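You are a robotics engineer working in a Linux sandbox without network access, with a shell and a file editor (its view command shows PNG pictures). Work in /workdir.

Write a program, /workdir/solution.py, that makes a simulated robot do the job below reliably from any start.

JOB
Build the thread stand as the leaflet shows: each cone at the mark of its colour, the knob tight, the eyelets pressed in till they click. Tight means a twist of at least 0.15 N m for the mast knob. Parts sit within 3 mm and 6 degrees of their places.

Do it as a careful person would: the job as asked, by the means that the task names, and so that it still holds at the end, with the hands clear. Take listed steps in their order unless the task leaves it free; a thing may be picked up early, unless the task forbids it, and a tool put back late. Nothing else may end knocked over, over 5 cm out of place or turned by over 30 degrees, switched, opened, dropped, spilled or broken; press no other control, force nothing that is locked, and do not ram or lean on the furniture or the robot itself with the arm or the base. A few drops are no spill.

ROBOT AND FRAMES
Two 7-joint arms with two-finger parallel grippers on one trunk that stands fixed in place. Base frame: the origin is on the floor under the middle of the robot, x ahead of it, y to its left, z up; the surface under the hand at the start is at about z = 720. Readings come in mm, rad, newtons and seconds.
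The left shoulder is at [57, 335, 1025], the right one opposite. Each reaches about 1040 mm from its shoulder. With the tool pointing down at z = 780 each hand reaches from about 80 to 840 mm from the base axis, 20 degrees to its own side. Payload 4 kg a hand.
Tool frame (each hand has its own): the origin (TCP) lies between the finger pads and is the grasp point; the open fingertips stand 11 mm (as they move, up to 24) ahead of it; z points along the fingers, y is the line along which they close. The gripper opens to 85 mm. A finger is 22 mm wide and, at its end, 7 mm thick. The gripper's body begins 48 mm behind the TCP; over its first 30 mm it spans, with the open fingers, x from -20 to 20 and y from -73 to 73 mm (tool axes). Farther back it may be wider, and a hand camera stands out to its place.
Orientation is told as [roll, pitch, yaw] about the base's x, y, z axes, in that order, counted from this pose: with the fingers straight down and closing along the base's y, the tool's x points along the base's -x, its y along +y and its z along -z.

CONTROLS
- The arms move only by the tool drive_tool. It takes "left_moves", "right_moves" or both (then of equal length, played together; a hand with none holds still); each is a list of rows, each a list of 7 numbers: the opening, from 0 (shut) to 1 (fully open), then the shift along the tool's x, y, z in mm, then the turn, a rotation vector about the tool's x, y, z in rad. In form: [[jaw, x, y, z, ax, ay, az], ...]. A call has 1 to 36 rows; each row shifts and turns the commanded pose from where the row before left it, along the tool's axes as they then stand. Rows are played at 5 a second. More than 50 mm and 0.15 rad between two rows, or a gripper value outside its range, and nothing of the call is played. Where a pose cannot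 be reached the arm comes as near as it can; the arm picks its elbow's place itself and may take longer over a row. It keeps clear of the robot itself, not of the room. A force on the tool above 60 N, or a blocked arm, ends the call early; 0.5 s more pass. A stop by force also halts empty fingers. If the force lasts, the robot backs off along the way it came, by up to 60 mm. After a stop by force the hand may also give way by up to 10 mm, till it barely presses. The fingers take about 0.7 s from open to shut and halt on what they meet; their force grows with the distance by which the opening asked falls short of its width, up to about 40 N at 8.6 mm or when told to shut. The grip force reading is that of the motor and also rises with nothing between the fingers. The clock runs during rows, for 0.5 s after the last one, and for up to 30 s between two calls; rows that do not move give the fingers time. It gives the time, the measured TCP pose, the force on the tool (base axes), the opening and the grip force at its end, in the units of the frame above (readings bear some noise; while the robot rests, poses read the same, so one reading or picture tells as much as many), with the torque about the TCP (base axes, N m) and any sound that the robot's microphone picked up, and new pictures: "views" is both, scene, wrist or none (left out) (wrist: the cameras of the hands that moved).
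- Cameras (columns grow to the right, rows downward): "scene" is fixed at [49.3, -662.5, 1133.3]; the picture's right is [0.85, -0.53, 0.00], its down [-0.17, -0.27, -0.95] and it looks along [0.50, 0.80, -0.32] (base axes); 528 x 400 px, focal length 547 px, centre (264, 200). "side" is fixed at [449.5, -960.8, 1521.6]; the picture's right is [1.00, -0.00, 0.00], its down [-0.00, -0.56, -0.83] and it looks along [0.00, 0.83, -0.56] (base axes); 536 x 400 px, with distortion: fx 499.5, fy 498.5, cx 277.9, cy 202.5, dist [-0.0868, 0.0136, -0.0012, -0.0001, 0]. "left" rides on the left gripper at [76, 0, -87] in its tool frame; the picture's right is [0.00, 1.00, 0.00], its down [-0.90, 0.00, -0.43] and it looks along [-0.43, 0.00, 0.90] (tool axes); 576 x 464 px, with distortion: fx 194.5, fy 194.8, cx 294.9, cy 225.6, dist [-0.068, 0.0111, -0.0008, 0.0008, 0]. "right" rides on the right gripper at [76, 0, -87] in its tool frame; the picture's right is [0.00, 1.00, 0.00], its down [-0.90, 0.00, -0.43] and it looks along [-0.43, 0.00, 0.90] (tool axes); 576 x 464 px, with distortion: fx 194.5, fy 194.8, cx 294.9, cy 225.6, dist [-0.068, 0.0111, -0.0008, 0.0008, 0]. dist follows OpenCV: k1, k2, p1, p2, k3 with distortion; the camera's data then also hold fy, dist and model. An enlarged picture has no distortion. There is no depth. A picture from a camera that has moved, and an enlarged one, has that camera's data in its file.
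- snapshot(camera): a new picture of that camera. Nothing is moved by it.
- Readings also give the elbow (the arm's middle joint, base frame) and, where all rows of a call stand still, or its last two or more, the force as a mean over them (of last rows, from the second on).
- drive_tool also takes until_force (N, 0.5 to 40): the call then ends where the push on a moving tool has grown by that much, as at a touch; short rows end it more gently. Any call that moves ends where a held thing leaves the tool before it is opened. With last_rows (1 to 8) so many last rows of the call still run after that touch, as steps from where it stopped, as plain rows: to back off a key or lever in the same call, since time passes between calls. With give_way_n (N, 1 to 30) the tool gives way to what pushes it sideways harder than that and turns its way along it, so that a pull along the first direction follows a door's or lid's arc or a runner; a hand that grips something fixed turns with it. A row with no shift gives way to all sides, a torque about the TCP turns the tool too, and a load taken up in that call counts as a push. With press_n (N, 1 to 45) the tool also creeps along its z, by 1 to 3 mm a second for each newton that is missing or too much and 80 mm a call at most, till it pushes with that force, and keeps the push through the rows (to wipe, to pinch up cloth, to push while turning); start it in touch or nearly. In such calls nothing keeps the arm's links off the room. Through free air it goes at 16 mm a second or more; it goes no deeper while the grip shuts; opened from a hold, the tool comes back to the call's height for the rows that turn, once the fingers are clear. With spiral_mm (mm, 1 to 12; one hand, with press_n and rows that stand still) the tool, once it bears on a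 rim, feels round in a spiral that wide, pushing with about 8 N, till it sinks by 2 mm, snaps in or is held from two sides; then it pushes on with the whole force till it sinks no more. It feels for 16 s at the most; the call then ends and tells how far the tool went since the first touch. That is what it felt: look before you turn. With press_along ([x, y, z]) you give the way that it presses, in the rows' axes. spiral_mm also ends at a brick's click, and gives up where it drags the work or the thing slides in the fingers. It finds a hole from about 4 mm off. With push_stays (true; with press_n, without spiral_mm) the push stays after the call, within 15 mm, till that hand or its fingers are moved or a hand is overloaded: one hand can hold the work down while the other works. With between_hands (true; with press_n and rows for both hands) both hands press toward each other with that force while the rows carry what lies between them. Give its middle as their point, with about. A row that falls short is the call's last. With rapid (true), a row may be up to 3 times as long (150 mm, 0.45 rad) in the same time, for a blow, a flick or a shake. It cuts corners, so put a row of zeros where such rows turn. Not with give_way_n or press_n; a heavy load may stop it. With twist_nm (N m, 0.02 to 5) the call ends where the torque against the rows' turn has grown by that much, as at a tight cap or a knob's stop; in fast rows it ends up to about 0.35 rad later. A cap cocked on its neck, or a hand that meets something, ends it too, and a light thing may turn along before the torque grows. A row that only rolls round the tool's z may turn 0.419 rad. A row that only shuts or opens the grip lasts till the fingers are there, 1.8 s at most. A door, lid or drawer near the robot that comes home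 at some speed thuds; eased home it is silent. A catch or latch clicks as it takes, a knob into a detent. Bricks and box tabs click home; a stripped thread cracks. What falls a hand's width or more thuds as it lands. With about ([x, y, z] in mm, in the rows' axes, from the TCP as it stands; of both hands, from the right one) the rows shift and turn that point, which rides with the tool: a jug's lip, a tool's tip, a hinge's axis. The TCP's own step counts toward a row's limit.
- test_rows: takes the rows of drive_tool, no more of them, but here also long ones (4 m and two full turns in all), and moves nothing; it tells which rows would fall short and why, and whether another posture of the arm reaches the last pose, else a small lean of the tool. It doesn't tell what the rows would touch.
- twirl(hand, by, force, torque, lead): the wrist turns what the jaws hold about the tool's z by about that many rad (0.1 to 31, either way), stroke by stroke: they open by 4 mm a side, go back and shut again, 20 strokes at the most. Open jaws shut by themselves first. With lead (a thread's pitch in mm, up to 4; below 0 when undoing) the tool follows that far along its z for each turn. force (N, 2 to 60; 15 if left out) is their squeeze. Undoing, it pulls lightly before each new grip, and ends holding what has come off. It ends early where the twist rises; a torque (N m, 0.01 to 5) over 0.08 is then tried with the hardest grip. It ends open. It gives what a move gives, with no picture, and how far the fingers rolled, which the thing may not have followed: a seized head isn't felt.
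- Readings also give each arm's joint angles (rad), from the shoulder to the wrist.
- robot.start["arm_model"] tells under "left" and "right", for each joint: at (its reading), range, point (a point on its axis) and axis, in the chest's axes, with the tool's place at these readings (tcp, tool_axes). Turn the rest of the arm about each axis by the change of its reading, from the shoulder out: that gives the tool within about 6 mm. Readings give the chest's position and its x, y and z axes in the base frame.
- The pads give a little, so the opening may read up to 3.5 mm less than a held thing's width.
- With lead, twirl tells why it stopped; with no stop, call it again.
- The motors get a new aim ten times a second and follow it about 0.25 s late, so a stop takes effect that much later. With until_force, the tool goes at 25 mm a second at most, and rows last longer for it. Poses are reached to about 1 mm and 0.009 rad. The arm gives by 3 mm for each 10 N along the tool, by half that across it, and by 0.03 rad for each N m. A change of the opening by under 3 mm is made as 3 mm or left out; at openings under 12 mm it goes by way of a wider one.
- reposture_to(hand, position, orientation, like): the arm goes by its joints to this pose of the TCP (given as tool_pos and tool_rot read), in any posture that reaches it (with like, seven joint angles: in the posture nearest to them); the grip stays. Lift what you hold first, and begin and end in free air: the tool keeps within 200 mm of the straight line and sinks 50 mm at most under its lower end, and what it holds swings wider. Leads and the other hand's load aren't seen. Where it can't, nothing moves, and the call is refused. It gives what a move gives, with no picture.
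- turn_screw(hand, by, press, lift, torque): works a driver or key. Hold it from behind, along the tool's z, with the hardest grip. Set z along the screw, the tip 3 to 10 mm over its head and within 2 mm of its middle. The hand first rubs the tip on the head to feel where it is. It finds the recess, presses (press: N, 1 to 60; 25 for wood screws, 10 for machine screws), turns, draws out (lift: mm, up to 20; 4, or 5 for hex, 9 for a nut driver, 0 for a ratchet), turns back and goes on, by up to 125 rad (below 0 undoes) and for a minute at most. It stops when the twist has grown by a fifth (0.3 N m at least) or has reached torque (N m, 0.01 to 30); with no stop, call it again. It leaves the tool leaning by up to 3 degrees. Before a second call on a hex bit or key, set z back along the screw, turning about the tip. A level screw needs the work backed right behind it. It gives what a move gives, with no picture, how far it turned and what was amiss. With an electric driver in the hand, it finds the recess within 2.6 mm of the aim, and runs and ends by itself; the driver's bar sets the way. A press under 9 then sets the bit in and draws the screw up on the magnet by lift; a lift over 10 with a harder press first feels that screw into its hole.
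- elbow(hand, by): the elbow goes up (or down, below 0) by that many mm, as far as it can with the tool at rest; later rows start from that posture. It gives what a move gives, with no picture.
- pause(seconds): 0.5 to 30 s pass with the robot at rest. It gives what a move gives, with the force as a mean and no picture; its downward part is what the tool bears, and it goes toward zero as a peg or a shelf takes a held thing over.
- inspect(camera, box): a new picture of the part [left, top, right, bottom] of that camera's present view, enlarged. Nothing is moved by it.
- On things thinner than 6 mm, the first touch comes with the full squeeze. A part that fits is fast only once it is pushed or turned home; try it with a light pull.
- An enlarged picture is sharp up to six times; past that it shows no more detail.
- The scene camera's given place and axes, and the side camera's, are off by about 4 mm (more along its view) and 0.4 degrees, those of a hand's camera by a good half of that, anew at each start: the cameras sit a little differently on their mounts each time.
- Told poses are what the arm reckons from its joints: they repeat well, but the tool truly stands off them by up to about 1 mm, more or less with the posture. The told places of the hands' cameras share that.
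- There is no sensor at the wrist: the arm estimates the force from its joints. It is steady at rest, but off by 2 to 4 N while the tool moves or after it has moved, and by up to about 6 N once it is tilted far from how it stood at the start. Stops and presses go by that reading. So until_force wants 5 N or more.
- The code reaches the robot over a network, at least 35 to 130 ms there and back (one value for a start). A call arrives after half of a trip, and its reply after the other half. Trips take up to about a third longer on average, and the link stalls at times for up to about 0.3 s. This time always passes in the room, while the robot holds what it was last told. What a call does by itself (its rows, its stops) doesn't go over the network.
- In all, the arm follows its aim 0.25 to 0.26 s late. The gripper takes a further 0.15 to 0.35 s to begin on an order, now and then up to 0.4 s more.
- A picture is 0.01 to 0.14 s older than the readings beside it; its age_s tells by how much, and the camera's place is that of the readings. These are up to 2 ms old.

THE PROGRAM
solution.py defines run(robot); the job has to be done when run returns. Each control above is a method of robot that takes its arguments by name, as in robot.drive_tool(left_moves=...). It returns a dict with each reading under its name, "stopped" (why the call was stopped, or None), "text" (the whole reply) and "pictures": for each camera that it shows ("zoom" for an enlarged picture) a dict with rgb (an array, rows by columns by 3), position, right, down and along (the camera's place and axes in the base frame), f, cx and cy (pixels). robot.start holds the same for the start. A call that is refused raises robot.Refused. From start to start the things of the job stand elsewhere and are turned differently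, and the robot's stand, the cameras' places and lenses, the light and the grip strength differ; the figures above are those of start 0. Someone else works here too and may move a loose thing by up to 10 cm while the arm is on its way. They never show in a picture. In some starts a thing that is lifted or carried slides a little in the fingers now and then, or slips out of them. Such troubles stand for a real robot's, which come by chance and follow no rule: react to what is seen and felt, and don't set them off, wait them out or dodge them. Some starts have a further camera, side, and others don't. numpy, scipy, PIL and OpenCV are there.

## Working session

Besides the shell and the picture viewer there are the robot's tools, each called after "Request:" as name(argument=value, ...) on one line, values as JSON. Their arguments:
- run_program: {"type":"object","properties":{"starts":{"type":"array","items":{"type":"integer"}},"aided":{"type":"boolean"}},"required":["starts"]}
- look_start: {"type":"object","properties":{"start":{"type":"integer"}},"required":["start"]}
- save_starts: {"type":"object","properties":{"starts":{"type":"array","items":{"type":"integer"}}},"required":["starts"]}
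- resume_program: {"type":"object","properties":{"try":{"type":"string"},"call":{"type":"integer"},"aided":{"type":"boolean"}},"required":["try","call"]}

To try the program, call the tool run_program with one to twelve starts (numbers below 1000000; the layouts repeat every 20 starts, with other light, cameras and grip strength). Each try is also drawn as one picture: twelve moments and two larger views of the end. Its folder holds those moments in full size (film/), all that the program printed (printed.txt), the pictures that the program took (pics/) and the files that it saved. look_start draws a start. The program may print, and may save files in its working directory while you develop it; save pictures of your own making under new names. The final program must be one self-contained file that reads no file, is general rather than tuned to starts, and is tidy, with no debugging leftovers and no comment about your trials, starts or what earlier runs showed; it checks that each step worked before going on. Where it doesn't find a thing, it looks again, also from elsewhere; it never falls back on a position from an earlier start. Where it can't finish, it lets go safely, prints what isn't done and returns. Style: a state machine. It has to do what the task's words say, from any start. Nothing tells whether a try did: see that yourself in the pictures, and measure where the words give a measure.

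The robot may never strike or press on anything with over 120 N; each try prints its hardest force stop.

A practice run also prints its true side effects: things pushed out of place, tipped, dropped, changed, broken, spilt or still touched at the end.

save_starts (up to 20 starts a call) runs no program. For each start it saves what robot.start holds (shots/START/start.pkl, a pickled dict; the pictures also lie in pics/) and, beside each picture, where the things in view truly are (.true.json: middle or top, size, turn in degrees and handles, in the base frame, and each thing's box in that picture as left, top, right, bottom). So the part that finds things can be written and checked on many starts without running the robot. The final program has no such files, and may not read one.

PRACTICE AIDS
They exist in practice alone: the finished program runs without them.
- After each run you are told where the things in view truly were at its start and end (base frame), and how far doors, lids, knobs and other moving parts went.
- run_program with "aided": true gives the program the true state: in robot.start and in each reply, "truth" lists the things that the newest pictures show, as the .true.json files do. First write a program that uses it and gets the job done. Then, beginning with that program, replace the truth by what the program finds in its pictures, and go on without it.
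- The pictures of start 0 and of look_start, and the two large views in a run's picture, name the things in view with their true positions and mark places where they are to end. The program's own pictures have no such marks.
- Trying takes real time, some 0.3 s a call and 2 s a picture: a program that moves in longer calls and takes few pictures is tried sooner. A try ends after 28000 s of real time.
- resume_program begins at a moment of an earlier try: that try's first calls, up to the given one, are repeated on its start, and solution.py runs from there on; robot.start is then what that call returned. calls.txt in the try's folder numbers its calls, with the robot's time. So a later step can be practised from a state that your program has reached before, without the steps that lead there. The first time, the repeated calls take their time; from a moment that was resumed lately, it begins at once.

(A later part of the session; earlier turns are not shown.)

```bash
cd /workdir/dev; cat p5_chart.py p6_scene.py p7_plan.py
```

```text
# ---------------------------------------------------------------- finding things

COLOURS = ("metal", "grey", "dark", "white", "red", "yellow", "blue", "green", "wood")
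CELL = 3.0
BORDER = 150
FOUND = 0.55


def colour_masks(view):
    """For each of COLOURS, the pixels that have it, judged against the wood of the table."""
    level = np.log(cv2.GaussianBlur(view.rgb, (0, 0), 0.7) + 8)
    red, warm, light = level[..., 0] - level[..., 1], level[..., 1] - level[..., 2], level.mean(-1)
    wood = (red > 0.04) & (red < 0.36) & (warm > 0.16) & (warm < 0.5)
    if wood.sum() < 500:
        return [np.zeros_like(wood)] * len(COLOURS)
    red, warm = red - np.median(red[wood]), warm - np.median(warm[wood])
    weights = wood.astype(np.float32) + 1e-3
    light = light - cv2.GaussianBlur(light * weights, (0, 0), 14) / cv2.GaussianBlur(weights, (0, 0), 14)
    plain = (warm < -0.15) & (warm > -0.56) & (red > -0.42) & (red < 0.0)
    return (plain & (light > -0.75), plain & (light > -0.75) & (light < 0.2), (plain & (light < -0.35)) | (light < -0.9),
            plain & (light > 0.02), (red > 0.35) & (warm < 0), (warm > 0.4) & (np.abs(red) < 0.2),
            (red < -0.36) & (warm < -0.56), (red < -0.5) & (warm > -0.3),
            (np.abs(red) < 0.2) & (warm > -0.15) & (warm < 0.3))


class Chart:
    """What several whole views show over a patch of the table, level by level."""

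    def __init__(self, views, low, high):
        self.views, self.low = views, np.array(low[:2], float)
        axes = [np.arange(a, b, CELL) for a, b in zip(low[:2], high[:2])]
        self.grid = np.stack(np.meshgrid(*axes, [TABLE], indexing="ij"), -1)[:, :, 0]
        self.masks, self.levels = [], {}
        for view in views:
            free = np.ones(view.rgb.shape[:2], np.float32)
            for solid in view.hand_solids:
                cv2.fillConvexPoly(free, cv2.convexHull(view.project(solid.corners).astype(np.int32)), 0)
            free = cv2.erode(free, np.ones((7, 7)))
            self.masks.append([mask * free for mask in colour_masks(view)] + [free])

    def level(self, height):
        """For each colour, the share of the views that show it at each place at this height."""
        height = 5 * round(height / 5) if height < 50 else 10 * round(height / 10)
        if height not in self.levels:
            points, total = self.grid + UP * height, 0.0
            for view, masks in zip(self.views, self.masks):
                rays = points - view.camera.p
                steep = (np.maximum(-rays[..., 2:], 0) / np.linalg.norm(rays, axis=-1, keepdims=True)) ** 4
                pixels = view.project(points).astype(np.float32)
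                total = total + steep * np.dstack([cv2.remap(mask, pixels, None, cv2.INTER_LINEAR) for mask in masks])
            shares = np.moveaxis(total[..., :-1] / (total[..., -1:] + 0.01), -1, 0).astype(np.float32)
            self.levels[height] = {colour: np.pad(share, BORDER, "edge") for colour, share in zip(COLOURS, shares)}
        return self.levels[height]

    def mean(self, colour, points):
        """For each place of a model, the share of its points that have a colour."""
        rows, columns = self.grid.shape[:2]
        cells = np.round(points[:, :2] / CELL).astype(int) + BORDER
        return sum(self.level(z)[colour][i:i + rows, j:j + columns] for (i, j), z in zip(cells, points[:, 2])) / len(points)

    def guesses(self, kind, poses, count):
        """The likeliest places for a kind that rests in one of the poses: scores and poses."""
        scores = np.array([np.mean([self.mean(colour, inner) - 0.8 * self.mean(colour, outer)
                                    for colour, inner, outer in probes(kind, pose)], axis=0) for pose in poses])
        best = ndimage.gaussian_filter(scores.max(0), 0.7)
        peaks = np.argwhere((best == ndimage.maximum_filter(best, 9)) & (best > 0.25))
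        peaks = sorted(peaks, key=lambda cell: -best[tuple(cell)])[:count]
        return [(float(best[i, j]), poses[scores[:, i, j].argmax()].moved(self.grid[i, j])) for i, j in peaks]


def probes(kind, pose):
    """For each coloured piece, points that should have its colour and points that should not."""
    if kind.probes:
        return [(colour, pose(inner), pose(outer)) for colour, inner, outer in kind.probes]
    found, ways = [], circle(1, 0, count=10)
    for piece in kind.model:
        if piece.colour in COLOURS:
            corners = pose(piece.corners)
            middle = corners.mean(0)
            few = corners[np.linspace(0, len(corners) - 1, min(len(corners), 14)).astype(int)] - middle
            inner = middle + np.vstack([few * (0.7 if piece.solid else 0.5), few[::3] * 0.35])
            outer = [corners[(corners @ (ways + UP * rise).T).argmax(0)] + ways * 7 for rise in (-0.5, 0.5)]
            found.append((piece.colour, inner, np.vstack(outer)))
    return found


def turns_of(kind, middle=0.0, span=np.pi, step=deg(6)):
    """Upright poses at the origin that differ for this kind."""
    if not kind.period:
        return [Pose()]
    span = min(span, kind.period / 2)
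    step = step if kind.period > np.pi else deg(15)
    return [Pose.upright((0, 0, 0), middle + yaw) for yaw in np.arange(-span, span - 1e-6, step)]


def lies_of(kind):
    """All poses at the origin in which a part can come to rest and that differ for its kind."""
    poses = turns_of(kind)
    for rest in kind.rests[1:]:
        if kind.period > np.pi or rest.R[2, 0] > -1e-3:
            span = 0.1 if rest.tilt > 3.1 and not kind.period else np.pi if kind.reversible else 2 * np.pi
            poses += [Pose.upright((0, 0, 0), yaw) @ rest for yaw in np.arange(0, span, deg(10))]
    return poses


def on_table(kind, pose, size=4.0):
    """The ways in which a thing that rests on a level surface may be off."""
    spins = kind.period or abs(pose.R[2, 2]) < 0.95
    return leeway((size, size, 0), (0, 0, 0.1 if spins else 0), lever=pose.p - pose(kind.corners).mean(0))


class Thing:
    """A thing of some kind, where it was last seen. It moves with the thing that it sits on."""

    def __init__(self, kind, pose, host=None):
        self.kind, self.host = kind, host
        self.pose = pose

    @property
    def pose(self):
        return self.host.pose @ self.seat if self.host else self.seat

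    @pose.setter
    def pose(self, pose):
        self.seat = self.host.pose.inverse() @ pose if self.host else pose

    @property
    def points(self):
        return self.pose(self.kind.corners)

    def put(self, pose, host=None):
        self.host = host
        self.pose = pose

    def rides_on(self, other):
        return self.host is not None and (self.host is other or self.host.rides_on(other))

    def solids(self):
        return solids_of(self.kind.model, self.pose)


class Scene:
    """Everything that is known to stand on the table, and the places where parts have stood."""

    def __init__(self):
        self.things, self.homes = [], []
        self.base = self.rack = self.room = None

    def add(self, kind, pose, host=None):
        self.things.append(Thing(kind, pose, host))
        return self.things[-1]

    def solids(self, *without):
        return [solid for thing in self.things if thing not in without for solid in thing.solids()]

    def obstacles(self, *without):
        return self.solids(*without) + (self.room.solids() if self.room else [])

    def has_room(self, kind, pose, others):
        """Whether a thing could be there: on the table or on another thing, and not inside one."""
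        if self.room and abs(self.room.pose.inverse()(pose.p)[0]) > TABLE_DEPTH / 2:
            return False
        points = pose(kind.skin)
        low = points[points[:, 2] < points[:, 2].min() + 8]
        borne = low[:, 2].min() < TABLE + 3 or gap(others, low - UP * 4, 1.0) < 0
        return borne and gap(others, points, 1.0) > -5 and gap(others, low.mean(0, keepdims=True), 2.0) > 1

    def spot(self, chart, kind, poses, *without, tries=10):
        """Where the chart's pictures show things of a kind: merits and poses, the best first."""
        found, others = [], self.solids(*without)
        for score, guess in chart.guesses(kind, poses, 200):
            if len(found) < tries and self.has_room(kind, guess, others):
                views = [view for view in chart.views if view.scale(guess.p) > 0.3]
                pose, support = match(views, kind, guess, 6 + kind.height / 8, others)
                found.append((float(np.sqrt(score * support)), pose))
        return sorted(found, key=lambda entry: -entry[0])

    def follow_up(self, chart, anchor):
        """Finds the base or the rack in a chart, with what it carries; tells whether it is there."""
        riders = [thing for thing in self.things if thing.rides_on(anchor)]
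        kind = rack_with([(t.kind, t.seat.p) for t in riders]) if anchor is self.rack else anchor.kind
        hiding = self.solids(anchor, *riders) if anchor is self.rack else self.solids(anchor)
        if fit(chart.views, kind.model, anchor.pose, on_table(kind, anchor.pose, 1.0), 3.0, hiding)[1] > 0.5:
            return True
        found = [entry for pose in turns_of(kind, anchor.pose.yaw, deg(32), deg(8)) if probes(kind, pose)
                 for entry in self.spot(chart, kind, [pose], anchor, *riders, tries=1)]
        merit, pose = max(found, key=lambda entry: entry[0], default=(0, None))
        if merit > FOUND:
            anchor.pose = pose
        return merit > FOUND

    def free_places(self, thing):
        """Places on the table with room for a part and the fingers round it, the nearest first."""
        others, reach = self.solids(thing), np.linalg.norm(thing.kind.corners[:, :2], axis=1).max()
        area = np.vstack([circle(radius, 6, count=24) for radius in np.linspace(0, reach + 20, 5)])
        places = [place for place in self.homes if gap(others, area + place, 1.0) > 0]
        return sorted(places, key=lambda place: np.linalg.norm(place - thing.pose.p))[:8]


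def match(views, kind, guess, radius, solids, ways=None):
    """Fits a thing whose place is known within a radius, and its turn roughly."""
    yaws = (-8, -4, 0, 4, 8)
    if abs(guess.R[2, 2]) > 0.95:
        yaws = {0: [0], np.pi / 2: range(-30, 46, 15)}.get(kind.period, yaws)
    trials = [slide_to_match(views, kind.model, guess.nudged(np.r_[0, 0, 0, UP * deg(yaw)]), radius, solids)
              for yaw in yaws]
    best = max(trials, key=lambda trial: trial[0])[1]
    return fit(views, kind.model, best, on_table(kind, best) if ways is None else ways, 4.0, solids)


def refit(views, kind, pose, ways, radius, solids):
    """Fits a thing where it should be; if the pictures do not bear that out, within a radius."""
    found = fit(views, kind.model, pose, ways, 4.0, solids)
    if found[1] < 0.7:
        found = max(found, match(views, kind, pose, radius, solids, ways), key=lambda entry: entry[1])
    return found


def shown(view, kind, pose, solids):
    """The share of a thing's outline that a view should show."""
    return Edges(view, kind.model, pose, solids).share


def gap(solids, points, limit):
    low, high = points.min(0) - limit, points.max(0) + limit
    return min([limit] + [s.gap(points, limit) for s in solids if np.all(s.low < high) and np.all(s.high > low)])


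# ---------------------------------------------------------------- grips and routes

CLEARANCE = 20.0
CRUISING_HEIGHT = 125.0
FINGER_ROOM = 13.0
STEEPEST = deg(62)
# How far aside a part is offered at each try, in the direction that the camera judges worst.
RETRIES = (0.0, 1.8, -1.8, 3.4, -3.4)


class Move:
    """How a part gets somewhere.

    grasp is the tool's pose in the part's axes, and seat the part's last pose in the axes of
    its host, or in the base frame if it is to rest on the table.
    """

    def __init__(self, hand, thing, grasp, seat, host=None, entry=0.0, gap=15.0):
        self.hand, self.thing, self.grasp = hand, thing, grasp
        self.seat, self.host, self.entry, self.gap = seat, host, entry, gap
        self.swings, self.misses = False, 0

    @property
    def target(self):
        return self.host.pose @ self.seat if self.host else self.seat

    @property
    def axis(self):
        return self.target.R[:, 2] if self.host else UP

    def over(self, height):
        """The tool's pose that has the held part at a height over its seat; after a miss, a little aside."""
        tool = self.target.moved(self.axis * height) @ self.hand.hold.inverse()
        return tool.moved(np.cross(tool.R[:, 1], self.axis) * RETRIES[self.misses])

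    @property
    def height(self):
        """How high over its seat the held part is."""
        return float((self.hand.held.p - self.target.p) @ self.axis)


def grasp_from_above(kind, yaw, lean):
    """The tool's pose in the axes of an upright part, leaning about the line of closing."""
    pivot = finger_length(kind.width) - 6
    tips = Pose.tool((0, 0, kind.grip - pivot + 11 * abs(np.sin(lean))), yaw)
    return tips @ Pose(R=turn((0, lean, 0))) @ Pose((0, 0, -pivot))


def grasp_aslant(kind, yaw, lean, rests):
    """The grasp at a steep lean that covers most of the part and clears the table in two poses."""
    tip = finger_length(kind.width)
    band = np.linspace(kind.grip - tip, min(kind.height, kind.grip), 15)[:, None] * UP
    middle = Pose.tool(band.mean(0), yaw) @ Pose(R=turn((0, lean, 0)))
    best = (0.4, None)
    for depth, side in itertools.product(np.arange(-2.0, 13.0), np.arange(-8.0, 9.0, 2.0)):
        tool = middle @ Pose((side, 0, depth - tip))
        ends = tool([(-11, 0, tip), (11, 0, tip)])
        if all(rest(ends)[:, 2].min() > rest(kind.corners)[:, 2].min() + 0.7 for rest in rests):
            x, _, z = tool.inverse()(band).T
            merit = np.mean((np.abs(x) < 10) & (z < tip - 1)) + 0.01 * (depth - abs(side))
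            best = max(best, (merit, tool), key=lambda entry: entry[0])
    return best[1]


def clear_rise(kind, pose, tool):
    """How far the open hand has to rise from its grip to be over a part."""
    tip = finger_length(kind.width)
    return pose(kind.corners)[:, 2].max() - tool([(-11, 0, tip), (11, 0, tip)])[:, 2].min() + 5


def strain(hand, tool, rise, opening, solids):
    """How awkward it is to bring the open hand down to a pose from a height; inf if it cannot be done."""
    lean = np.pi - tool.tilt
    if lean > STEEPEST:
        return np.inf
    slack = min(hand.arm.slack(tool), hand.arm.slack(tool.raised(rise)))
    wind = np.degrees(np.pi - abs(np.pi - hand.arm.winding(tool)) - 1.3 * max(0, lean - deg(16)))
    if slack < 0 or wind < 14:
        return np.inf
    points = tool(hand_shape(round(opening))[1])
    low, high = points.min(0) - 14, points.max(0) + 14
    gaps = np.array([14] + [s.gap(points, 14) for s in solids if np.all(s.low < high) and np.all(s.high > low)])
    if gaps.min() < -0.5:
        return np.inf
    across = max(0, -hand.side * tool.p[1] - 100)
    return (max(0, 30 - slack) ** 2 / 30 + max(0, 40 - wind) ** 2 / 15 + ((14 - gaps) ** 2).sum() / 2
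            + across / 3 + 2 * np.degrees(lean))


def best_grip(hands, kind, grasps, starts, ends, rise, solids):
    """The easiest way to take a part from one of its starts to one of its ends.

    Gives the cost, the hand, the grasp and the numbers of the start and the end.
    """
    opening, best = kind.width + FINGER_ROOM, (np.inf, None, None, 0, 0)
    body, fingers = solids_of(kind.model, Pose()), hand_shape(round(opening))[1]
    for grasp in grasps:
        picks, puts = [start @ grasp for start in starts], [end @ grasp for end in ends]
        leaning = sum(2 * np.degrees(np.pi - max(tool.tilt for tool in tools)) for tools in (picks, puts))
        if leaning > best[0] or gap(body, grasp(fingers), 1.0) < 0:
            continue
        for hand in hands:
            first = np.array([strain(hand, tool, clear_rise(kind, start, tool) + 10, opening, solids)
                              for start, tool in zip(starts, picks)])
            if first.min() >= best[0]:
                continue
            last = np.array([strain(hand, tool, max(rise, clear_rise(kind, end, tool)), opening, solids)
                             + 8 * (1 - np.cos(tool.yaw)) for end, tool in zip(ends, puts)])
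            turning = np.subtract.outer(*[[hand.arm.winding(tool) for tool in tools] for tools in (picks, puts)])
            costs = first[:, None] + last + np.abs(turning)
            i, j = np.unravel_index(costs.argmin(), costs.shape)
            if costs[i, j] < best[0]:
                best = (costs[i, j], hand, grasp, i, j)
    return best


def route(hand, goal, solids):
    """Poses that lead from the hand's aim to a goal, up, across and down, clear of the solids."""
    arm, start = hand.arm, hand.aim
    points = hand_shape(round(hand.opening))[1]
    if hand.load:
        points = np.vstack([points, hand.hold(hand.load.kind.skin)])
    stride = 18.0 if hand.load else 28.0
    ends = [(pose.p[:2], gap(solids, pose(points), CLEARANCE)) for pose in (start, goal)]
    windings = [arm.winding(start), arm.winding(goal)]
    leans = [turn_vector(Pose.tool(p.p, p.yaw).R.T @ p.R) for p in (start, goal)]

    def pose_at(place, done):
        yaw = arm.bearing(place) + hand.side * (windings[0] + done * (windings[1] - windings[0]))
        pose = Pose.tool(place, yaw) @ Pose(R=turn(leans[0] + done * (leans[1] - leans[0])))
        return pose.raised(min(arm.headroom(pose), 0))

    def path(level, inward):
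        a, b = vec(*start.p[:2], level), vec(*goal.p[:2], level)
        bends = [a, b] if inward is None else [vec(min(p[0], max(a[0], b[0]) - inward), *p[1:]) for p in (a, b)]
        stops = [(start.p, 0), (a, 0), (bends[0], 0), (bends[1], 1), (b, 1), (goal.p, 1)]
        poses = []
        for (p, before), (q, after) in zip(stops, stops[1:]):
            swing = (after - before) * (abs(windings[1] - windings[0]) + np.linalg.norm(leans[1] - leans[0]))
            count = int(np.ceil(max(np.linalg.norm(q - p) / stride, swing / 0.1)))
            even = np.arange(1, count + 1) / max(count, 1)
            eased = even - 0.4 * np.sin(2 * np.pi * even) / (2 * np.pi)
            poses += [pose_at(p + (q - p) * t, before + (after - before) * t) for t in eased]
        return poses[:-1] + [goal]

    def clear(pose, widening):
        need = min([CLEARANCE] + [room + widening * np.linalg.norm(pose.p[:2] - end) for end, room in ends])
        return arm.slack(pose) > -1 and gap(solids, pose(points), CLEARANCE) >= need - 1.5

    lowest = max(start.p[2], goal.p[2])
    if np.linalg.norm((goal.p - start.p)[:2]) > 120:
        lowest = max(lowest, TABLE + CRUISING_HEIGHT + start.p[2] - start(points)[:, 2].min())
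    choices = sorted(itertools.product(range(0, 330, 30), (None, 100, 200, 300)), key=lambda c: c[0] + 0.8 * (c[1] or 0))
    for widening, (rise, inward) in itertools.product((0.25, 0.0), choices):
        poses = path(lowest + rise, inward)
        if all(clear(pose, widening) for pose in poses[:-1]):
            return poses
    raise Trouble(f"no clear way for the {hand.name} hand")
```

```bash
cd /workdir/dev; sed -n 1,340p p8_job.py
```

```text
# ---------------------------------------------------------------- the job

SEEN = 0.45
PLACE_TOLERANCE = 3.0
KNOB_TWIST = 0.3
EYELET_PUSHES = (24.0, 30.0, 36.0)
MOST_TROUBLES = 8


class Step:
    """One part of the leaflet: its kind, the step whose part it goes on, and its seat on that part.

    entry is the height over the seat at which it first meets its host, and gap how much
    higher it is held to be lined up. thing is the part once it is there.
    """

    def __init__(self, kind, host, seat, entry, gap=15.0):
        self.kind, self.host, self.seat, self.entry, self.gap = kind, host, seat, entry, gap
        self.thing, self.done, self.troubles = None, False, 0

    @property
    def target(self):
        return self.host.thing.pose @ self.seat


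def leaflet_steps(base, colours, guide_arm):
    footing = Step(base.kind, None, Pose(), 0)
    footing.thing = base
    on_pad = PLATE + PAD_HEIGHT
    steps = [Step(PAD, footing, Pose((0, y, PLATE)), SPINDLE_TOP - PLATE) for y in ROWS]
    steps += [Step(kind, footing, Pose((0, y, on_pad)), SPINDLE_TOP - on_pad)
              for kind, y in zip([HOLDER] * 3 + [CONES[colour] for colour in colours], ROWS * 2)]
    lower = Step(LOWER_MAST, footing, Pose((SOCKET_X, 0, PLATE)), SOCKET_TOP - PLATE, 25)
    coupler = Step(COUPLER, lower, Pose((0, 0, 89.5)), 30.5, 35)
    upper = Step(UPPER_MAST, coupler, Pose((0, 0, 34.3)), 29.7)
    arm = Step(guide_arm, upper, Pose((0, 0, 110)), 31.5, 12)
    # Until the knob is tight, the guide arm sags on the mast.
    knob = Step(KNOB, arm, Pose((0.3, 0, 20), turn((0, deg(1.5), 0))), 11.5, 12)
    return steps + [lower, coupler, upper, arm, knob] + [Step(EYELET, arm, Pose((-SOCKET_X, y, 0.8)), 9.2) for y in ROWS]


class Screwing:
    """The hand on the knob: its angle about the screw, between first and last, and the knob's height."""

    def __init__(self, move):
        hand = self.hand = move.hand
        self.seat = hand.pose @ hand.seen.inverse() @ move.target
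        self.grasp, self.regrasp = hand.hold.inverse(), move.grasp
        self.angle = (move.target.inverse() @ hand.held).yaw
        self.height = min(move.height, THREAD_START)
        self.first, self.last = self.limit(0.05), self.limit(-0.05)
        if self.first - self.last < 0.6:
            raise Trouble("there is no room to turn the knob")

    def tool(self, angle):
        return self.seat @ Pose.upright(UP * max(self.height, 0), angle) @ self.grasp

    def limit(self, step):
        arm, angle = self.hand.arm, self.angle
        while True:
            tool = self.tool(angle + step)
            if arm.slack(tool) < -2 or np.sign(step) * arm.side * (arm.winding(tool) - np.pi) > deg(160):
                return angle
            angle += step

    def make_room(self):
        """At the end of a stroke, opens the fingers, turns back and grips again."""
        if self.height < -2.5 * THREAD_PITCH:
            raise Trouble("the knob does not get tight")
        if self.angle - self.last < 0.07:
            self.hand.open_to(KNOB.width + 15)
            self.grasp = self.regrasp
            angles = np.linspace(self.angle, self.first, int((self.first - self.angle) / 0.4) + 2)
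            self.hand.go([self.tool(angle) for angle in angles])
            self.hand.open_to(KNOB.width - 12)
            self.angle = self.first
            if not -5 < self.hand.opening - KNOB.width < 4:
                raise Trouble("the knob is not in the fingers")

    def turn_to(self, end, step, **options):
        """Turns clockwise and follows the thread down; gives the reason if it was stopped."""
        start, height, poses = self.angle, self.height, []
        for angle in np.linspace(start, end, int((start - end) / step) + 2)[1:]:
            self.height = height - (start - angle) * THREAD_PITCH / (2 * np.pi)
            poses.append(self.tool(angle))
        stopped = self.hand.follow(poses, **options)
        reached = (self.seat.inverse() @ self.hand.aim @ self.grasp.inverse()).yaw
        self.angle = (start + end) / 2 + wrap(reached - (start + end) / 2)
        self.height = height - (start - self.angle) * THREAD_PITCH / (2 * np.pi)
        return stopped


class Job:
    """The state machine. Each state is a method that does its piece of work and gives the next state."""

    def __init__(self, robot):
        readings = dict(robot.start)
        self.robot = robot
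        self.hands = [Hand(robot, name, readings) for name in SIDE]
        self.scene = Scene()
        self.uncalibrated, self.overview = list(self.hands), []
        self.colours, self.steps = THREADS, []
        self.step = self.move = self.screwing = self.missing = None
        self.mistaken = []
        self.troubles, self.reviews, self.verdict = 0, 0, None

    def run(self):
        state = self.wake
        while state:
            try:
                state = state()
            except (Trouble, self.robot.Refused) as trouble:
                state = self.after_trouble(trouble)
            except GiveUp as reason:
                state = self.give_up(reason)

    def after_trouble(self, trouble):
        tally = self.step or self
        tally.troubles += 1
        if self.verdict or tally.troubles > MOST_TROUBLES:
            return self.give_up(trouble)
        if isinstance(trouble, Dropped):
            last = self.move.hand.held
            self.move.thing.put(last.raised(TABLE - last(self.move.thing.kind.corners)[:, 2].min()))
        return self.recover

    def give_up(self, reason):
        """Puts down what is held and clears the hands; if that fails too, it only reports."""
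        if self.verdict:
            return self.report
        self.verdict = str(reason)
        return self.recover

    # -- getting to know the table

    def wake(self):
        for hand in self.hands:
            here = hand.pose.p
            hand.follow([Pose.tool((*here[:2], max(here[2], 1040)), 0), Pose.tool(hand.rest.p, 0)])
            hand.unwind(hand.rest)
        return self.find_base

    def find_base(self):
        scene, views = self.scene, []
        scene.things.clear()
        for x, y in ((450, 60), (560, 120), (380, -60)):
            for hand in self.uncalibrated or self.hands:
                self.travel(hand, hand.camera_over(vec(x, hand.side * y), 1030, hand.side * deg(80)))
                views.append(hand.look())
                chart = Chart(views, (250, -350), (850, 350))
                for colours in itertools.permutations(THREADS):
                    kind = base_kind(colours)
                    for merit, pose in scene.spot(chart, kind, turns_of(kind, 0, deg(42)), tries=1):
                        if merit > FOUND:
                            self.colours, scene.base = colours, scene.add(kind, pose)
                            return self.calibrate if self.uncalibrated else self.survey
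        raise Trouble("the base was not found")

    def calibrate(self):
        """Finds how one hand's camera truly sits, from four views of the base."""
        hand, base, views, mounts = self.uncalibrated[0], self.scene.base, [], []
        for yaw, height in ((110, 980), (200, 880), (110, 850), (20, 880)):
            self.travel(hand, hand.arm.within_reach(Pose.tool(base.pose((-35, 0, height - TABLE)), hand.side * deg(yaw))))
            views.append(hand.look(base.points))
            mounts.append((hand.pose.inverse() @ views[-1].told).p)
            if refit(views[-1:], base.kind, base.pose, on_table(base.kind, base.pose), 12, [])[1] < 0.3:
                raise Trouble("the base is not where it was")
        hand.lens.mount.p = (mounts[1] + mounts[3]) / 2
        pose, support = fit(views, base.kind.model, base.pose, on_table(base.kind, base.pose), 8.0, lens=hand.lens)
        if support < 0.55:
            hand.lens.error = Pose()
            raise Trouble("the views of the base do not agree")
        base.pose = pose
        self.uncalibrated.remove(hand)
        self.overview += self.look_round(hand)
        return self.calibrate if self.uncalibrated else self.survey

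    def survey(self):
        """Finds the table's edges, the leaflet, the rack and the loose parts."""
        scene = self.scene
        views, self.overview = self.overview or [v for hand in self.hands for v in self.look_round(hand)], []
        chart = self.table_chart(views)
        scene.room = Thing(ROOM, likeliest(chart.guesses(ROOM, turns_of(ROOM, 0, deg(6), deg(1)), 1), ROOM))
        scene.add(LEAFLET, likeliest(chart.guesses(LEAFLET, turns_of(LEAFLET, 0, deg(9), deg(1.5)), 1), LEAFLET))
        scene.rack = scene.add(RACK, likeliest(scene.spot(chart, rack_with(RACK_PLACES), turns_of(RACK), tries=4), RACK))
        for kind, place in RACK_PLACES:
            scene.add(kind, scene.rack.pose @ Pose(place), scene.rack)
        guide_arm = guide_arm_kind(self.colours)
        wanted = [guide_arm, *CONES.values(), PAD, PAD, PAD, HOLDER, HOLDER, HOLDER, KNOB, COUPLER]
        scene.homes = []
        for again in (False, True):
            if again and wanted:
                chart = self.table_chart([v for hand in self.hands for v in self.look_round(hand, 50.0)])
            for kind in dict.fromkeys(wanted):
                for merit, pose in scene.spot(chart, kind, turns_of(kind), tries=wanted.count(kind) + 3):
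                    if merit > FOUND and kind in wanted and scene.has_room(kind, pose, scene.solids()):
                        scene.homes.append(vec(*scene.add(kind, pose).points.mean(0)[:2], TABLE))
                        wanted.remove(kind)
        if wanted:
            raise Trouble(f"the {wanted[0].name} was not found")
        self.steps = leaflet_steps(scene.base, self.colours, guide_arm)
        return self.choose

    # -- fetching one part

    def choose(self):
        step = self.step = next((step for step in self.steps if not step.done), None)
        if step is None:
            return self.review
        kind, placed = step.kind, [s.thing for s in self.steps]
        things = [step.thing] if step.thing else [t for t in self.scene.things if t.kind is kind and t not in placed]
        for planner in (self.plan_to_seat, self.plan_to_table):
            cost, self.move, start = min(map(planner, things), key=lambda plan: plan[0])
            if cost < np.inf:
                self.move.thing.pose = start
                self.move.swings = kind.period > np.pi or start.tilt > deg(25)
                return self.approach
        self.move, self.missing = None, things[0]
        raise Trouble(f"the {kind.name} cannot be reached")

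    def plan_to_seat(self, thing):
        step, kind = self.step, thing.kind
        starts = [thing.pose @ same for same in kind.symmetries if (thing.pose @ same).tilt < deg(25)]
        spins = [same for same in kind.symmetries if same.tilt < 1]
        yaws = (0, np.pi) if kind.period > np.pi else (0,)
        grasps = [grasp_from_above(kind, yaw, deg(lean)) for lean in (0, -8, 8, -16, 16, -24, 24) for yaw in yaws]
        if not starts:
            return np.inf, None, None
        ends = [step.target @ spin for spin in spins]
        cost, hand, grasp, i, j = best_grip(self.hands, kind, grasps, starts, ends, step.entry + step.gap,
                                            self.scene.obstacles(thing))
        if cost == np.inf:
            return cost, None, None
        if step.thing:
            i = int(np.argmin([start.distance(ends[j]) for start in starts]))
        move = Move(hand, thing, spins[j] @ grasp, step.seat, step.host.thing, step.entry, step.gap)
        return cost, move, starts[i] @ spins[j].inverse()

    def plan_to_table(self, thing):
        """Stands a part up at a free place; one that is upside down is first laid on its side."""
        kind, best = thing.kind, (np.inf, None, None)
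        if thing is self.step.thing:
            return best
        pose = thing.pose
        if not kind.period and 0.1 < pose.tilt < 3:
            pose = pose @ Pose.upright((0, 0, 0), np.arctan2(pose.R[2, 1], pose.R[2, 0]))
        starts = [pose @ same for same in kind.symmetries if abs((pose @ same).R[2, 1]) < 0.25]
        rests = [rest for rest in kind.rests if rest.tilt < 0.1 or rest.tilt < min(s.tilt for s in starts or [pose]) - 1]
        places, solids = self.scene.free_places(thing), self.scene.obstacles(thing)
        for rest, side in itertools.product(rests, {round(start.R[2, 0], 1): start for start in starts}.values()):
            alike = [start for start in starts if np.linalg.norm(start.R[2] - side.R[2]) < 0.15]
            ends = [Pose.upright(place, yaw) @ rest for place in places for yaw in np.arange(0, 6.2, deg(30))]
            grasps = [grasp_aslant(kind, yaw, lean, (side, rest)) for yaw in (0, np.pi) for lean in deg(range(-165, 180, 15))
                      if all((p @ Pose.tool((0, 0, 0), yaw) @ Pose(R=turn((0, lean, 0)))).tilt > np.pi - STEEPEST
                             for p in (side, rest))]
            if ends:
                cost, hand, grasp, i, j = best_grip(self.hands, kind, filter(None, grasps), alike, ends, 15.0, solids)
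                if cost < best[0]:
                    best = (cost, Move(hand, thing, grasp, ends[j]), alike[i])
        return best

    def approach(self):
        move, scene = self.move, self.scene
        hand, thing, kind = move.hand, move.thing, move.thing.kind
        tool = thing.pose @ move.grasp
        rise = min(clear_rise(kind, thing.pose, tool) + 17, hand.arm.headroom(tool))
        hand.open_to(kind.width + FINGER_ROOM)
        self.travel(hand, tool.raised(rise))
        view = hand.look(thing.points, 14)
        pose, support = refit([view], kind, thing.pose, on_table(kind, thing.pose), 12, scene.solids(thing))
        if support < SEEN:
            self.mistaken.append(thing.pose)
            raise Trouble(f"the {kind.name} is not where it was")
        shift, thing.pose = np.linalg.norm(pose.p - thing.pose.p), pose
        self.missing = self.moved_neighbour(hand.look(), thing)
        if self.missing:
            return self.search
        if shift > 6:
            return self.choose
        return self.grip

    def moved_neighbour(self, view, thing):
        """A loose part near another that the view does not show at its place."""
        for other in self.scene.things:
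            if other.host is None and other.kind.width and other is not thing and view.scale(other.pose.p) > 0.6:
                solids = self.scene.solids(other)
                if np.linalg.norm(other.pose.p - thing.pose.p) < 220 and shown(view, other.kind, other.pose, solids) > 0.7:
                    ways = on_table(other.kind, other.pose, 2.0)
                    if fit([view], other.kind.model, other.pose, ways, 4.0, solids)[1] < 0.3:
                        return other
        return None

    def grip(self):
        move = self.move
        hand, thing, kind = move.hand, move.thing, move.thing.kind
        tool = thing.pose @ move.grasp
        way = [tool.raised(hand.seen.p[2] - tool.p[2]), tool.raised(3)]
        if hand.follow([pose @ hand.bias.inverse() for pose in way], 5.0, until_force=7):
            raise Trouble(f"the hand met something over the {kind.name}")
        hand.settle(tool, within=0.8)
        hand.open_to(kind.width - 12)
        hand.pause()
        if not -5 < hand.opening - kind.width < 4:
            self.mistaken.append(thing.pose)
            raise Trouble(f"the {kind.name} is not in the fingers")
        # The fingers centre and square the part; along them it stays where it was.
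        off = hand.seen.inverse() @ thing.pose @ move.grasp
        hand.hold = Pose(off.p * (1, 0, 1), turn(turn_vector(off.R) * (0, 1, 0))) @ move.grasp.inverse()
        hand.load, hand.span = thing, hand.opening
        if thing is self.step.thing:
            return self.fasten
        thing.put(hand.held)
        hand.rise(SPINDLE_TOP)
        return self.carry

    def carry(self):
        move, hand = self.move, self.move.hand
        goal = move.over(move.entry + move.gap)
        if move.host and move.host.kind is UPPER_MAST:
            # From straight above, the guide arm would hide the mast.
            goal = goal.moved(vec(0, 40 * hand.side))
        self.travel(hand, goal)
        return self.line_up

    def line_up(self):
        move, hand = self.move, self.move.hand
        for _ in range(3):
            self.check_hold()
            if move.host and not self.sight(hand, move.host):
                chart = self.table_chart([hand.look()])
                if move.host is not self.scene.base or not self.scene.follow_up(chart, move.host):
                    raise Trouble(f"the {move.host.kind.name} is not where it was")
                return self.carry
            goal = move.over(move.entry + move.gap)
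            if hand.seen.distance(goal) < 6:
                break
            hand.settle(goal, hand.hold.p, 2.0)
        return self.insert
```

```bash
cd /workdir/dev; sed -n 341,700p p8_job.py
```

```text
    def insert(self):
        move, hand, kind = self.move, self.move.hand, self.move.thing.kind
        if not hand.follow([move.over(move.entry + 3) @ hand.bias.inverse()], 5.0, until_force=7):
            hand.settle(move.over(move.entry + 3), hand.hold.p, 0.4 if move.host else 1.5)
        if not move.host:
            hand.shift(UP * (-2 - move.height), 1.5, until_force=7)
            return self.let_go
        # A pad is let go just over the plate, where the palm is still clear of the spindle.
        end = {PAD: 1.5, KNOB: THREAD_START - 2, EYELET: 0.5}.get(kind, -3.0)
        hand.shift(move.axis * (end - move.height), 2.5, until_force=7)
        self.step.thing = move.thing
        hand.pause()
        if kind is EYELET:
            self.sight(hand, move.host)
        if move.height > max(end, 0) + 4 and not (kind is KNOB and self.is_fast()):
            return self.try_again
        move.thing.put(hand.held, move.host)
        return self.fasten

    def try_again(self):
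        """The part stands on a rim: it is lifted and lined up anew."""
        move, self.step.thing = self.move, None
        move.hand.shift(move.axis * (move.entry + move.gap - move.height), 8.0)
        if move.misses + 1 == len(RETRIES):
            raise Trouble(f"the {move.thing.kind.name} does not go in")
        move.misses += 1
        return self.line_up

    def fasten(self):
        if self.step.kind is KNOB:
            self.screwing = Screwing(self.move)
            return self.run_down
        return self.press if self.step.kind is EYELET else self.let_go

    def run_down(self):
        """Turns the knob by one stroke of the wrist, or till it meets the guide arm."""
        screwing = self.screwing
        screwing.make_room()
        if screwing.turn_to(screwing.last, 0.4 if screwing.height > 1.6 * THREAD_PITCH else 0.11, twist_nm=0.25):
            return self.tighten
        return self.run_down

    def tighten(self):
        """Turns the knob on in small steps till the twist on the resting hand is enough."""
        screwing, move, twists = self.screwing, self.move, []
        while len(twists) < (15 if screwing.height < THREAD_PITCH else 4) or np.mean(twists[-4:]) > 0.15:
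            move.hand.pause()
            twists.append(move.hand.torque @ move.axis)
            if len(twists) >= 3 and min(twists[-3:]) >= KNOB_TWIST:
                move.thing.put(move.target, move.host)
                return self.let_go
            if twists[-1] < KNOB_TWIST:
                screwing.make_room()
                screwing.turn_to(screwing.angle - 0.06, 0.1)
        return self.run_down

    def press(self):
        """Presses the eyelet home, harder each time till it is fast."""
        move, hand = self.move, self.move.hand
        rest = hand.aim.moved(-move.axis * max(move.height, 0))
        for force in EYELET_PUSHES:
            self.push(rest, force)
            hand.follow([rest], 5.0)
            if self.is_fast():
                move.thing.put(move.target, move.host)
                return self.let_go
        raise Trouble("the eyelet does not go home")

    def push(self, rest, force):
        """Goes down from a pose, as the mast and the arm give, till the held part bears a force."""
        hand, axis, depth = self.move.hand, self.move.axis, 0.0
        for _ in range(9):
            short = force - hand.force @ axis
            if short < 1.5:
                return
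            depth += np.clip(0.55 * short, 2, 12)
            if hand.follow([rest.moved(-axis * depth)], 3.0):
                return
            hand.pause()

    def is_fast(self):
        """Tries the held part with a light pull: whether the guide arm comes along."""
        move, hand, arm = self.move, self.move.hand, self.move.host
        hand.pause()
        self.sight(hand, arm)
        rest, before, seat = hand.aim, hand.seen, move.target.p
        fast = bool(hand.shift(move.axis * 6, 1.5, until_force=9))
        if not fast:
            view = hand.look(arm.points, 12)
            move.thing.pose = hand.held
            ways = leeway((0, 0, 0), (0.02, 0.02, 0.02), lever=arm.pose.p - seat)
            stayed, came = (fit([view], arm.kind.model, pose, ways, 3.0, self.scene.solids(arm))[1]
                            for pose in (arm.pose, hand.seen @ before.inverse() @ arm.pose))
            fast = came > stayed
        hand.follow([rest], 2.0)
        return fast

    def let_go(self):
        move, hand = self.move, self.move.hand
        thing, kind = move.thing, move.thing.kind
        if not move.host:
            thing.put(move.target.moved((hand.held.p - move.target.p) * (1, 1, 0)))
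        hand.open_to(kind.width + FINGER_ROOM)
        hand.rise(max(clear_rise(kind, thing.pose, hand.aim), move.entry if kind.period > np.pi else 0) + 17)
        return self.finish if self.verdict else self.check if move.host else self.choose

    def check(self):
        """Looks whether the part stays at its place with the hand off it."""
        step, self.step.thing = self.step, None
        if not self.seated(self.move.hand, self.move.thing):
            raise Trouble(f"the {step.kind.name} is not at its place")
        step.done = True
        self.mistaken.clear()
        return self.choose

    def seated(self, hand, thing):
        """Looks whether a part is at the present step's place, and notes it there if so."""
        step, kind, base = self.step, thing.kind, self.scene.base
        host = step.host.thing
        if kind in (KNOB, EYELET):
            self.sight(hand, host)
        place = base.pose @ SAGGING_ARM if host.kind is UPPER_MAST else step.target
        sway = 0.5 if host is base else 3.0
        view = hand.look(place(kind.corners), 14)
        ways = leeway((sway, sway, 2), (0.01 * sway, 0.01 * sway, 0.02 if kind.period else 0))
        for height in (0, THREAD_START) if kind is KNOB else (0,):
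            pose, support = refit([view], kind, place.raised(height), ways, 4 * sway, self.scene.solids(thing))
            high = pose.p[2] - place.p[2]
            if support >= SEEN and abs(high - height) <= PLACE_TOLERANCE:
                thing.put(pose.raised(0 if kind is KNOB else -high), host)
                step.thing = thing
                return True
        return False

    # -- when something is amiss

    def recover(self):
        """Gets the hands empty and clear."""
        for hand in self.hands:
            hand.aim = hand.pose
            thing = hand.load
            if thing and not any(thing is step.thing for step in self.steps):
                hand.rise(SPINDLE_TOP)
                self.move = self.plan_set_down(hand)
                return self.carry
            if hand.pose.distance(hand.rest) > 15:
                hand.open_to(max(hand.opening, self.move.thing.kind.width if self.move else 0) + FINGER_ROOM)
                hand.rise(50.0)
                hand.go(route(hand, hand.rest, self.scene.obstacles(*[self.move.thing] if self.move else [])))
                hand.unwind(hand.rest)
        if self.verdict:
            return self.report
        if not self.steps:
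            return self.find_base
        self.missing = self.missing or (self.move and self.move.thing)
        return self.search if self.missing else self.choose

    def plan_set_down(self, hand):
        thing, grasp = hand.load, hand.hold.inverse()
        kind, solids = thing.kind, self.scene.obstacles(thing)
        rest = min(kind.rests, key=lambda pose: np.linalg.norm(pose.R[2] - hand.held.R[2]))
        ends = [Pose.upright(place, yaw) @ rest for place in self.scene.free_places(thing) for yaw in np.arange(0, 6.2, deg(30))]
        costs = [strain(hand, end @ grasp, 40.0, kind.width + FINGER_ROOM, solids) for end in ends]
        if min(costs, default=np.inf) == np.inf:
            raise GiveUp(f"there is no room to put the {kind.name} down")
        move = Move(hand, thing, grasp, ends[int(np.argmin(costs))], gap=25.0)
        move.swings = self.move.swings
        return move

    def search(self):
        """Looks for a part at its seat, then round the place where it was last known, and then all over the table."""
        thing, step = self.missing, self.step
        place = vec(*thing.points.mean(0)[:2], TABLE)
        if thing is step.thing:
            step.thing, step.done = None, False
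        if thing.kind is step.kind and np.linalg.norm((step.target.p - place)[:2]) < 80:
            hand = self.nearest_hand(place)
            if self.hover(hand, step.target.p, step.target.p[2] + thing.kind.height + 45) and self.seated(hand, thing):
                step.done, self.missing = thing.kind not in (KNOB, EYELET), None
                return self.choose
        views = self.look_near(place)
        if not self.find(thing, Chart(views, place - 200, place + 200)):
            views += [view for hand in self.hands for view in self.look_round(hand, 15.0 * step.troubles)]
            if not self.find(thing, self.table_chart(views)):
                raise Trouble(f"the {thing.kind.name} was not found")
        self.missing = None
        return self.choose

    def find(self, thing, chart):
        """Finds a part in a chart: in the rack, on a spindle, or standing or lying anywhere."""
        scene, kind = self.scene, thing.kind
        for anchor in (scene.base, scene.rack):
            scene.follow_up(chart, anchor)
        taken = [other.seat.p for other in scene.things if other.host is scene.rack and other is not thing]
        seats = [(scene.rack.pose @ Pose(place), scene.rack) for other, place in RACK_PLACES
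                 if other is kind and all(np.linalg.norm(p - place) > 15 for p in taken)]
        seats += [(step.target, None) for step in self.steps
                  if step.kind.height == kind.height and step.host.thing is scene.base and not step.thing]
        found = [(*refit(chart.views, kind, seat, on_table(kind, seat, 1.0), 3, scene.solids(thing))[::-1], host)
                 for seat, host in seats]
        for level in (0, PLATE, RACK_TOP):
            poses = [pose.raised(level) for pose in lies_of(kind)]
            found += [(merit, pose, None) for merit, pose in scene.spot(chart, kind, poses, thing, tries=4)]
        found = [entry for entry in found if sum(entry[1].distance(pose) < 8 for pose in self.mistaken) < 2]
        merit, pose, host = max(found, key=lambda entry: entry[0], default=(0, None, None))
        if merit < FOUND - 0.02 * self.step.troubles:
            return False
        thing.put(pose, host)
        return True

    # -- the end

    def review(self):
        """Looks over the finished stand."""
        scene = self.scene
        self.reviews += 1
        views = self.look_near(scene.base.pose((-40, 0, 0)), np.vstack([step.thing.points for step in self.steps]))
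        for step in self.steps if self.reviews < 3 else []:
            thing, solids = step.thing, scene.solids(step.thing)
            if max(shown(view, thing.kind, thing.pose, solids) for view in views) > 0.5:
                pose, support = refit(views, thing.kind, thing.pose, leeway((3, 3, 1), (0.03, 0.03, 0.03)), 12, solids)
                if support < 0.3:
                    self.step, self.missing = step, thing
                    return self.search
                thing.pose = pose
        return self.finish

    def finish(self):
        for hand in self.hands:
            self.travel(hand, hand.rest)
        return self.report

    def report(self):
        undone = [step.kind.name for step in self.steps if not step.done] if self.steps else ["all parts"]
        if undone:
            print(f"Not finished, because {self.verdict}. Not in place: {', '.join(undone)}.")
        else:
            print("The thread stand is built.")

    # -- looking

    def nearest_hand(self, place):
        return min(self.hands, key=lambda hand: np.linalg.norm(hand.arm.shoulder - place))

    def hover(self, hand, place, height):
        """Brings the camera over a place, or as near to that as is clear; False if it cannot."""
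        solids, body = self.scene.obstacles(), hand_shape(round(hand.opening))[1]
        for rise, yaw in itertools.product((0, 40, 80), (90, 40, 140)):
            tool = hand.camera_over(place, height + rise, hand.side * deg(yaw))
            if strain(hand, tool, 0, hand.opening, []) < np.inf and gap(solids, tool(body), CLEARANCE) >= CLEARANCE:
                self.travel(hand, tool)
                return True
        return False

    def look_round(self, hand, aside=0.0):
        """Whole views of one hand's side of the table."""
        return [hand.look() for x, y in ((-170, 40), (-170, 260), (60, 260))
                if self.hover(hand, self.scene.base.pose.p + vec(x + aside, hand.side * (y + aside)), 960)]

    def look_near(self, place, points=None):
        """Enlarged views of the table round a place."""
        hand = self.nearest_hand(place)
        points = circle(160, 0, count=8) + place if points is None else points
        return [hand.look(points) for x, y in ((10, 60), (-90, 10), (-10, -70))
                if self.hover(hand, place + vec(x, hand.side * y), 960)]

    def table_chart(self, views):
        middle = self.scene.base.pose.p
        return Chart(views, middle - (380, 480, 0), middle + (380, 480, 0))

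    def sight(self, hand, host):
        """Looks where the base, or a part of the swaying mast, is now; False if it is not there."""
        kind = host.kind
        if hand.load:
            hand.load.pose = hand.held
        if host is self.scene.base:
            points, ways = block(118, 200, PLATE, SPINDLE_TOP, 10), on_table(kind, host.pose, 2.0)
        else:
            points = np.maximum(kind.corners, (-np.inf, -np.inf, kind.height - 60))
            lever = host.pose.p - self.scene.base.pose((SOCKET_X, 0, 80))
            ways = np.vstack([leeway((0, 0, 0), (0.02, 0.02, 0), lever=lever), leeway((1, 1, 0), (0.015, 0.015, 0.03))])
        view, solids = hand.look(host.pose(points), 12), self.scene.solids(host)
        if shown(view, kind, host.pose, solids) < 0.08:
            return True
        pose, support = refit([view], kind, host.pose, ways, 12, solids)
        if support >= SEEN:
            host.pose = pose
        return support >= SEEN

    def check_hold(self):
        """Looks how the part has shifted in the fingers: it may slide down, and swing if it hangs to one side."""
        move, hand, kind = self.move, self.move.hand, self.move.thing.kind
        view = hand.look(hand.held(kind.corners), 12)
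        closing, pivot = view.tool.R[:, 1], view.tool((0, 0, 15))
        axes = np.column_stack([np.cross(closing, UP), closing, UP])

        def fitted(part):
            ways = leeway((0.3 * move.swings, 0.5, 3), (0.008, 0.04 * move.swings, 0.008), axes, part.p - pivot)
            return fit([view], kind.shaded, part, ways, 4.0)

        part, support = fitted(hand.held)
        if support < 0.65:
            guesses = [(Pose(pivot, turn(closing * deg(swing))) @ hand.held.moved(-pivot)).raised(-slide)
                       for slide in range(0, 21, 2) for swing in (range(-30, 31, 4) if move.swings else [0])]
            guess = max(guesses, key=lambda pose: slide_to_match([view], kind.shaded, pose, 0.3)[0])
            part, support = max((part, support), fitted(guess), key=lambda entry: entry[1])
        if support >= 0.3:
            hand.hold = view.tool.inverse() @ part
        elif move.host:
            raise Trouble(f"the {kind.name} is askew in the fingers")

    # -- moving

    def travel(self, hand, goal):
        for other in self.hands:
            if other is not hand and other.aim.distance(other.rest) > 15:
                other.go(route(other, other.rest, self.scene.obstacles()))
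        hand.go(route(hand, goal, self.scene.obstacles(hand.load)))


def likeliest(found, kind):
    if not found:
        raise Trouble(f"the {kind.name} was not found")
    return found[0][1]


def run(robot):
    Job(robot).run()
```

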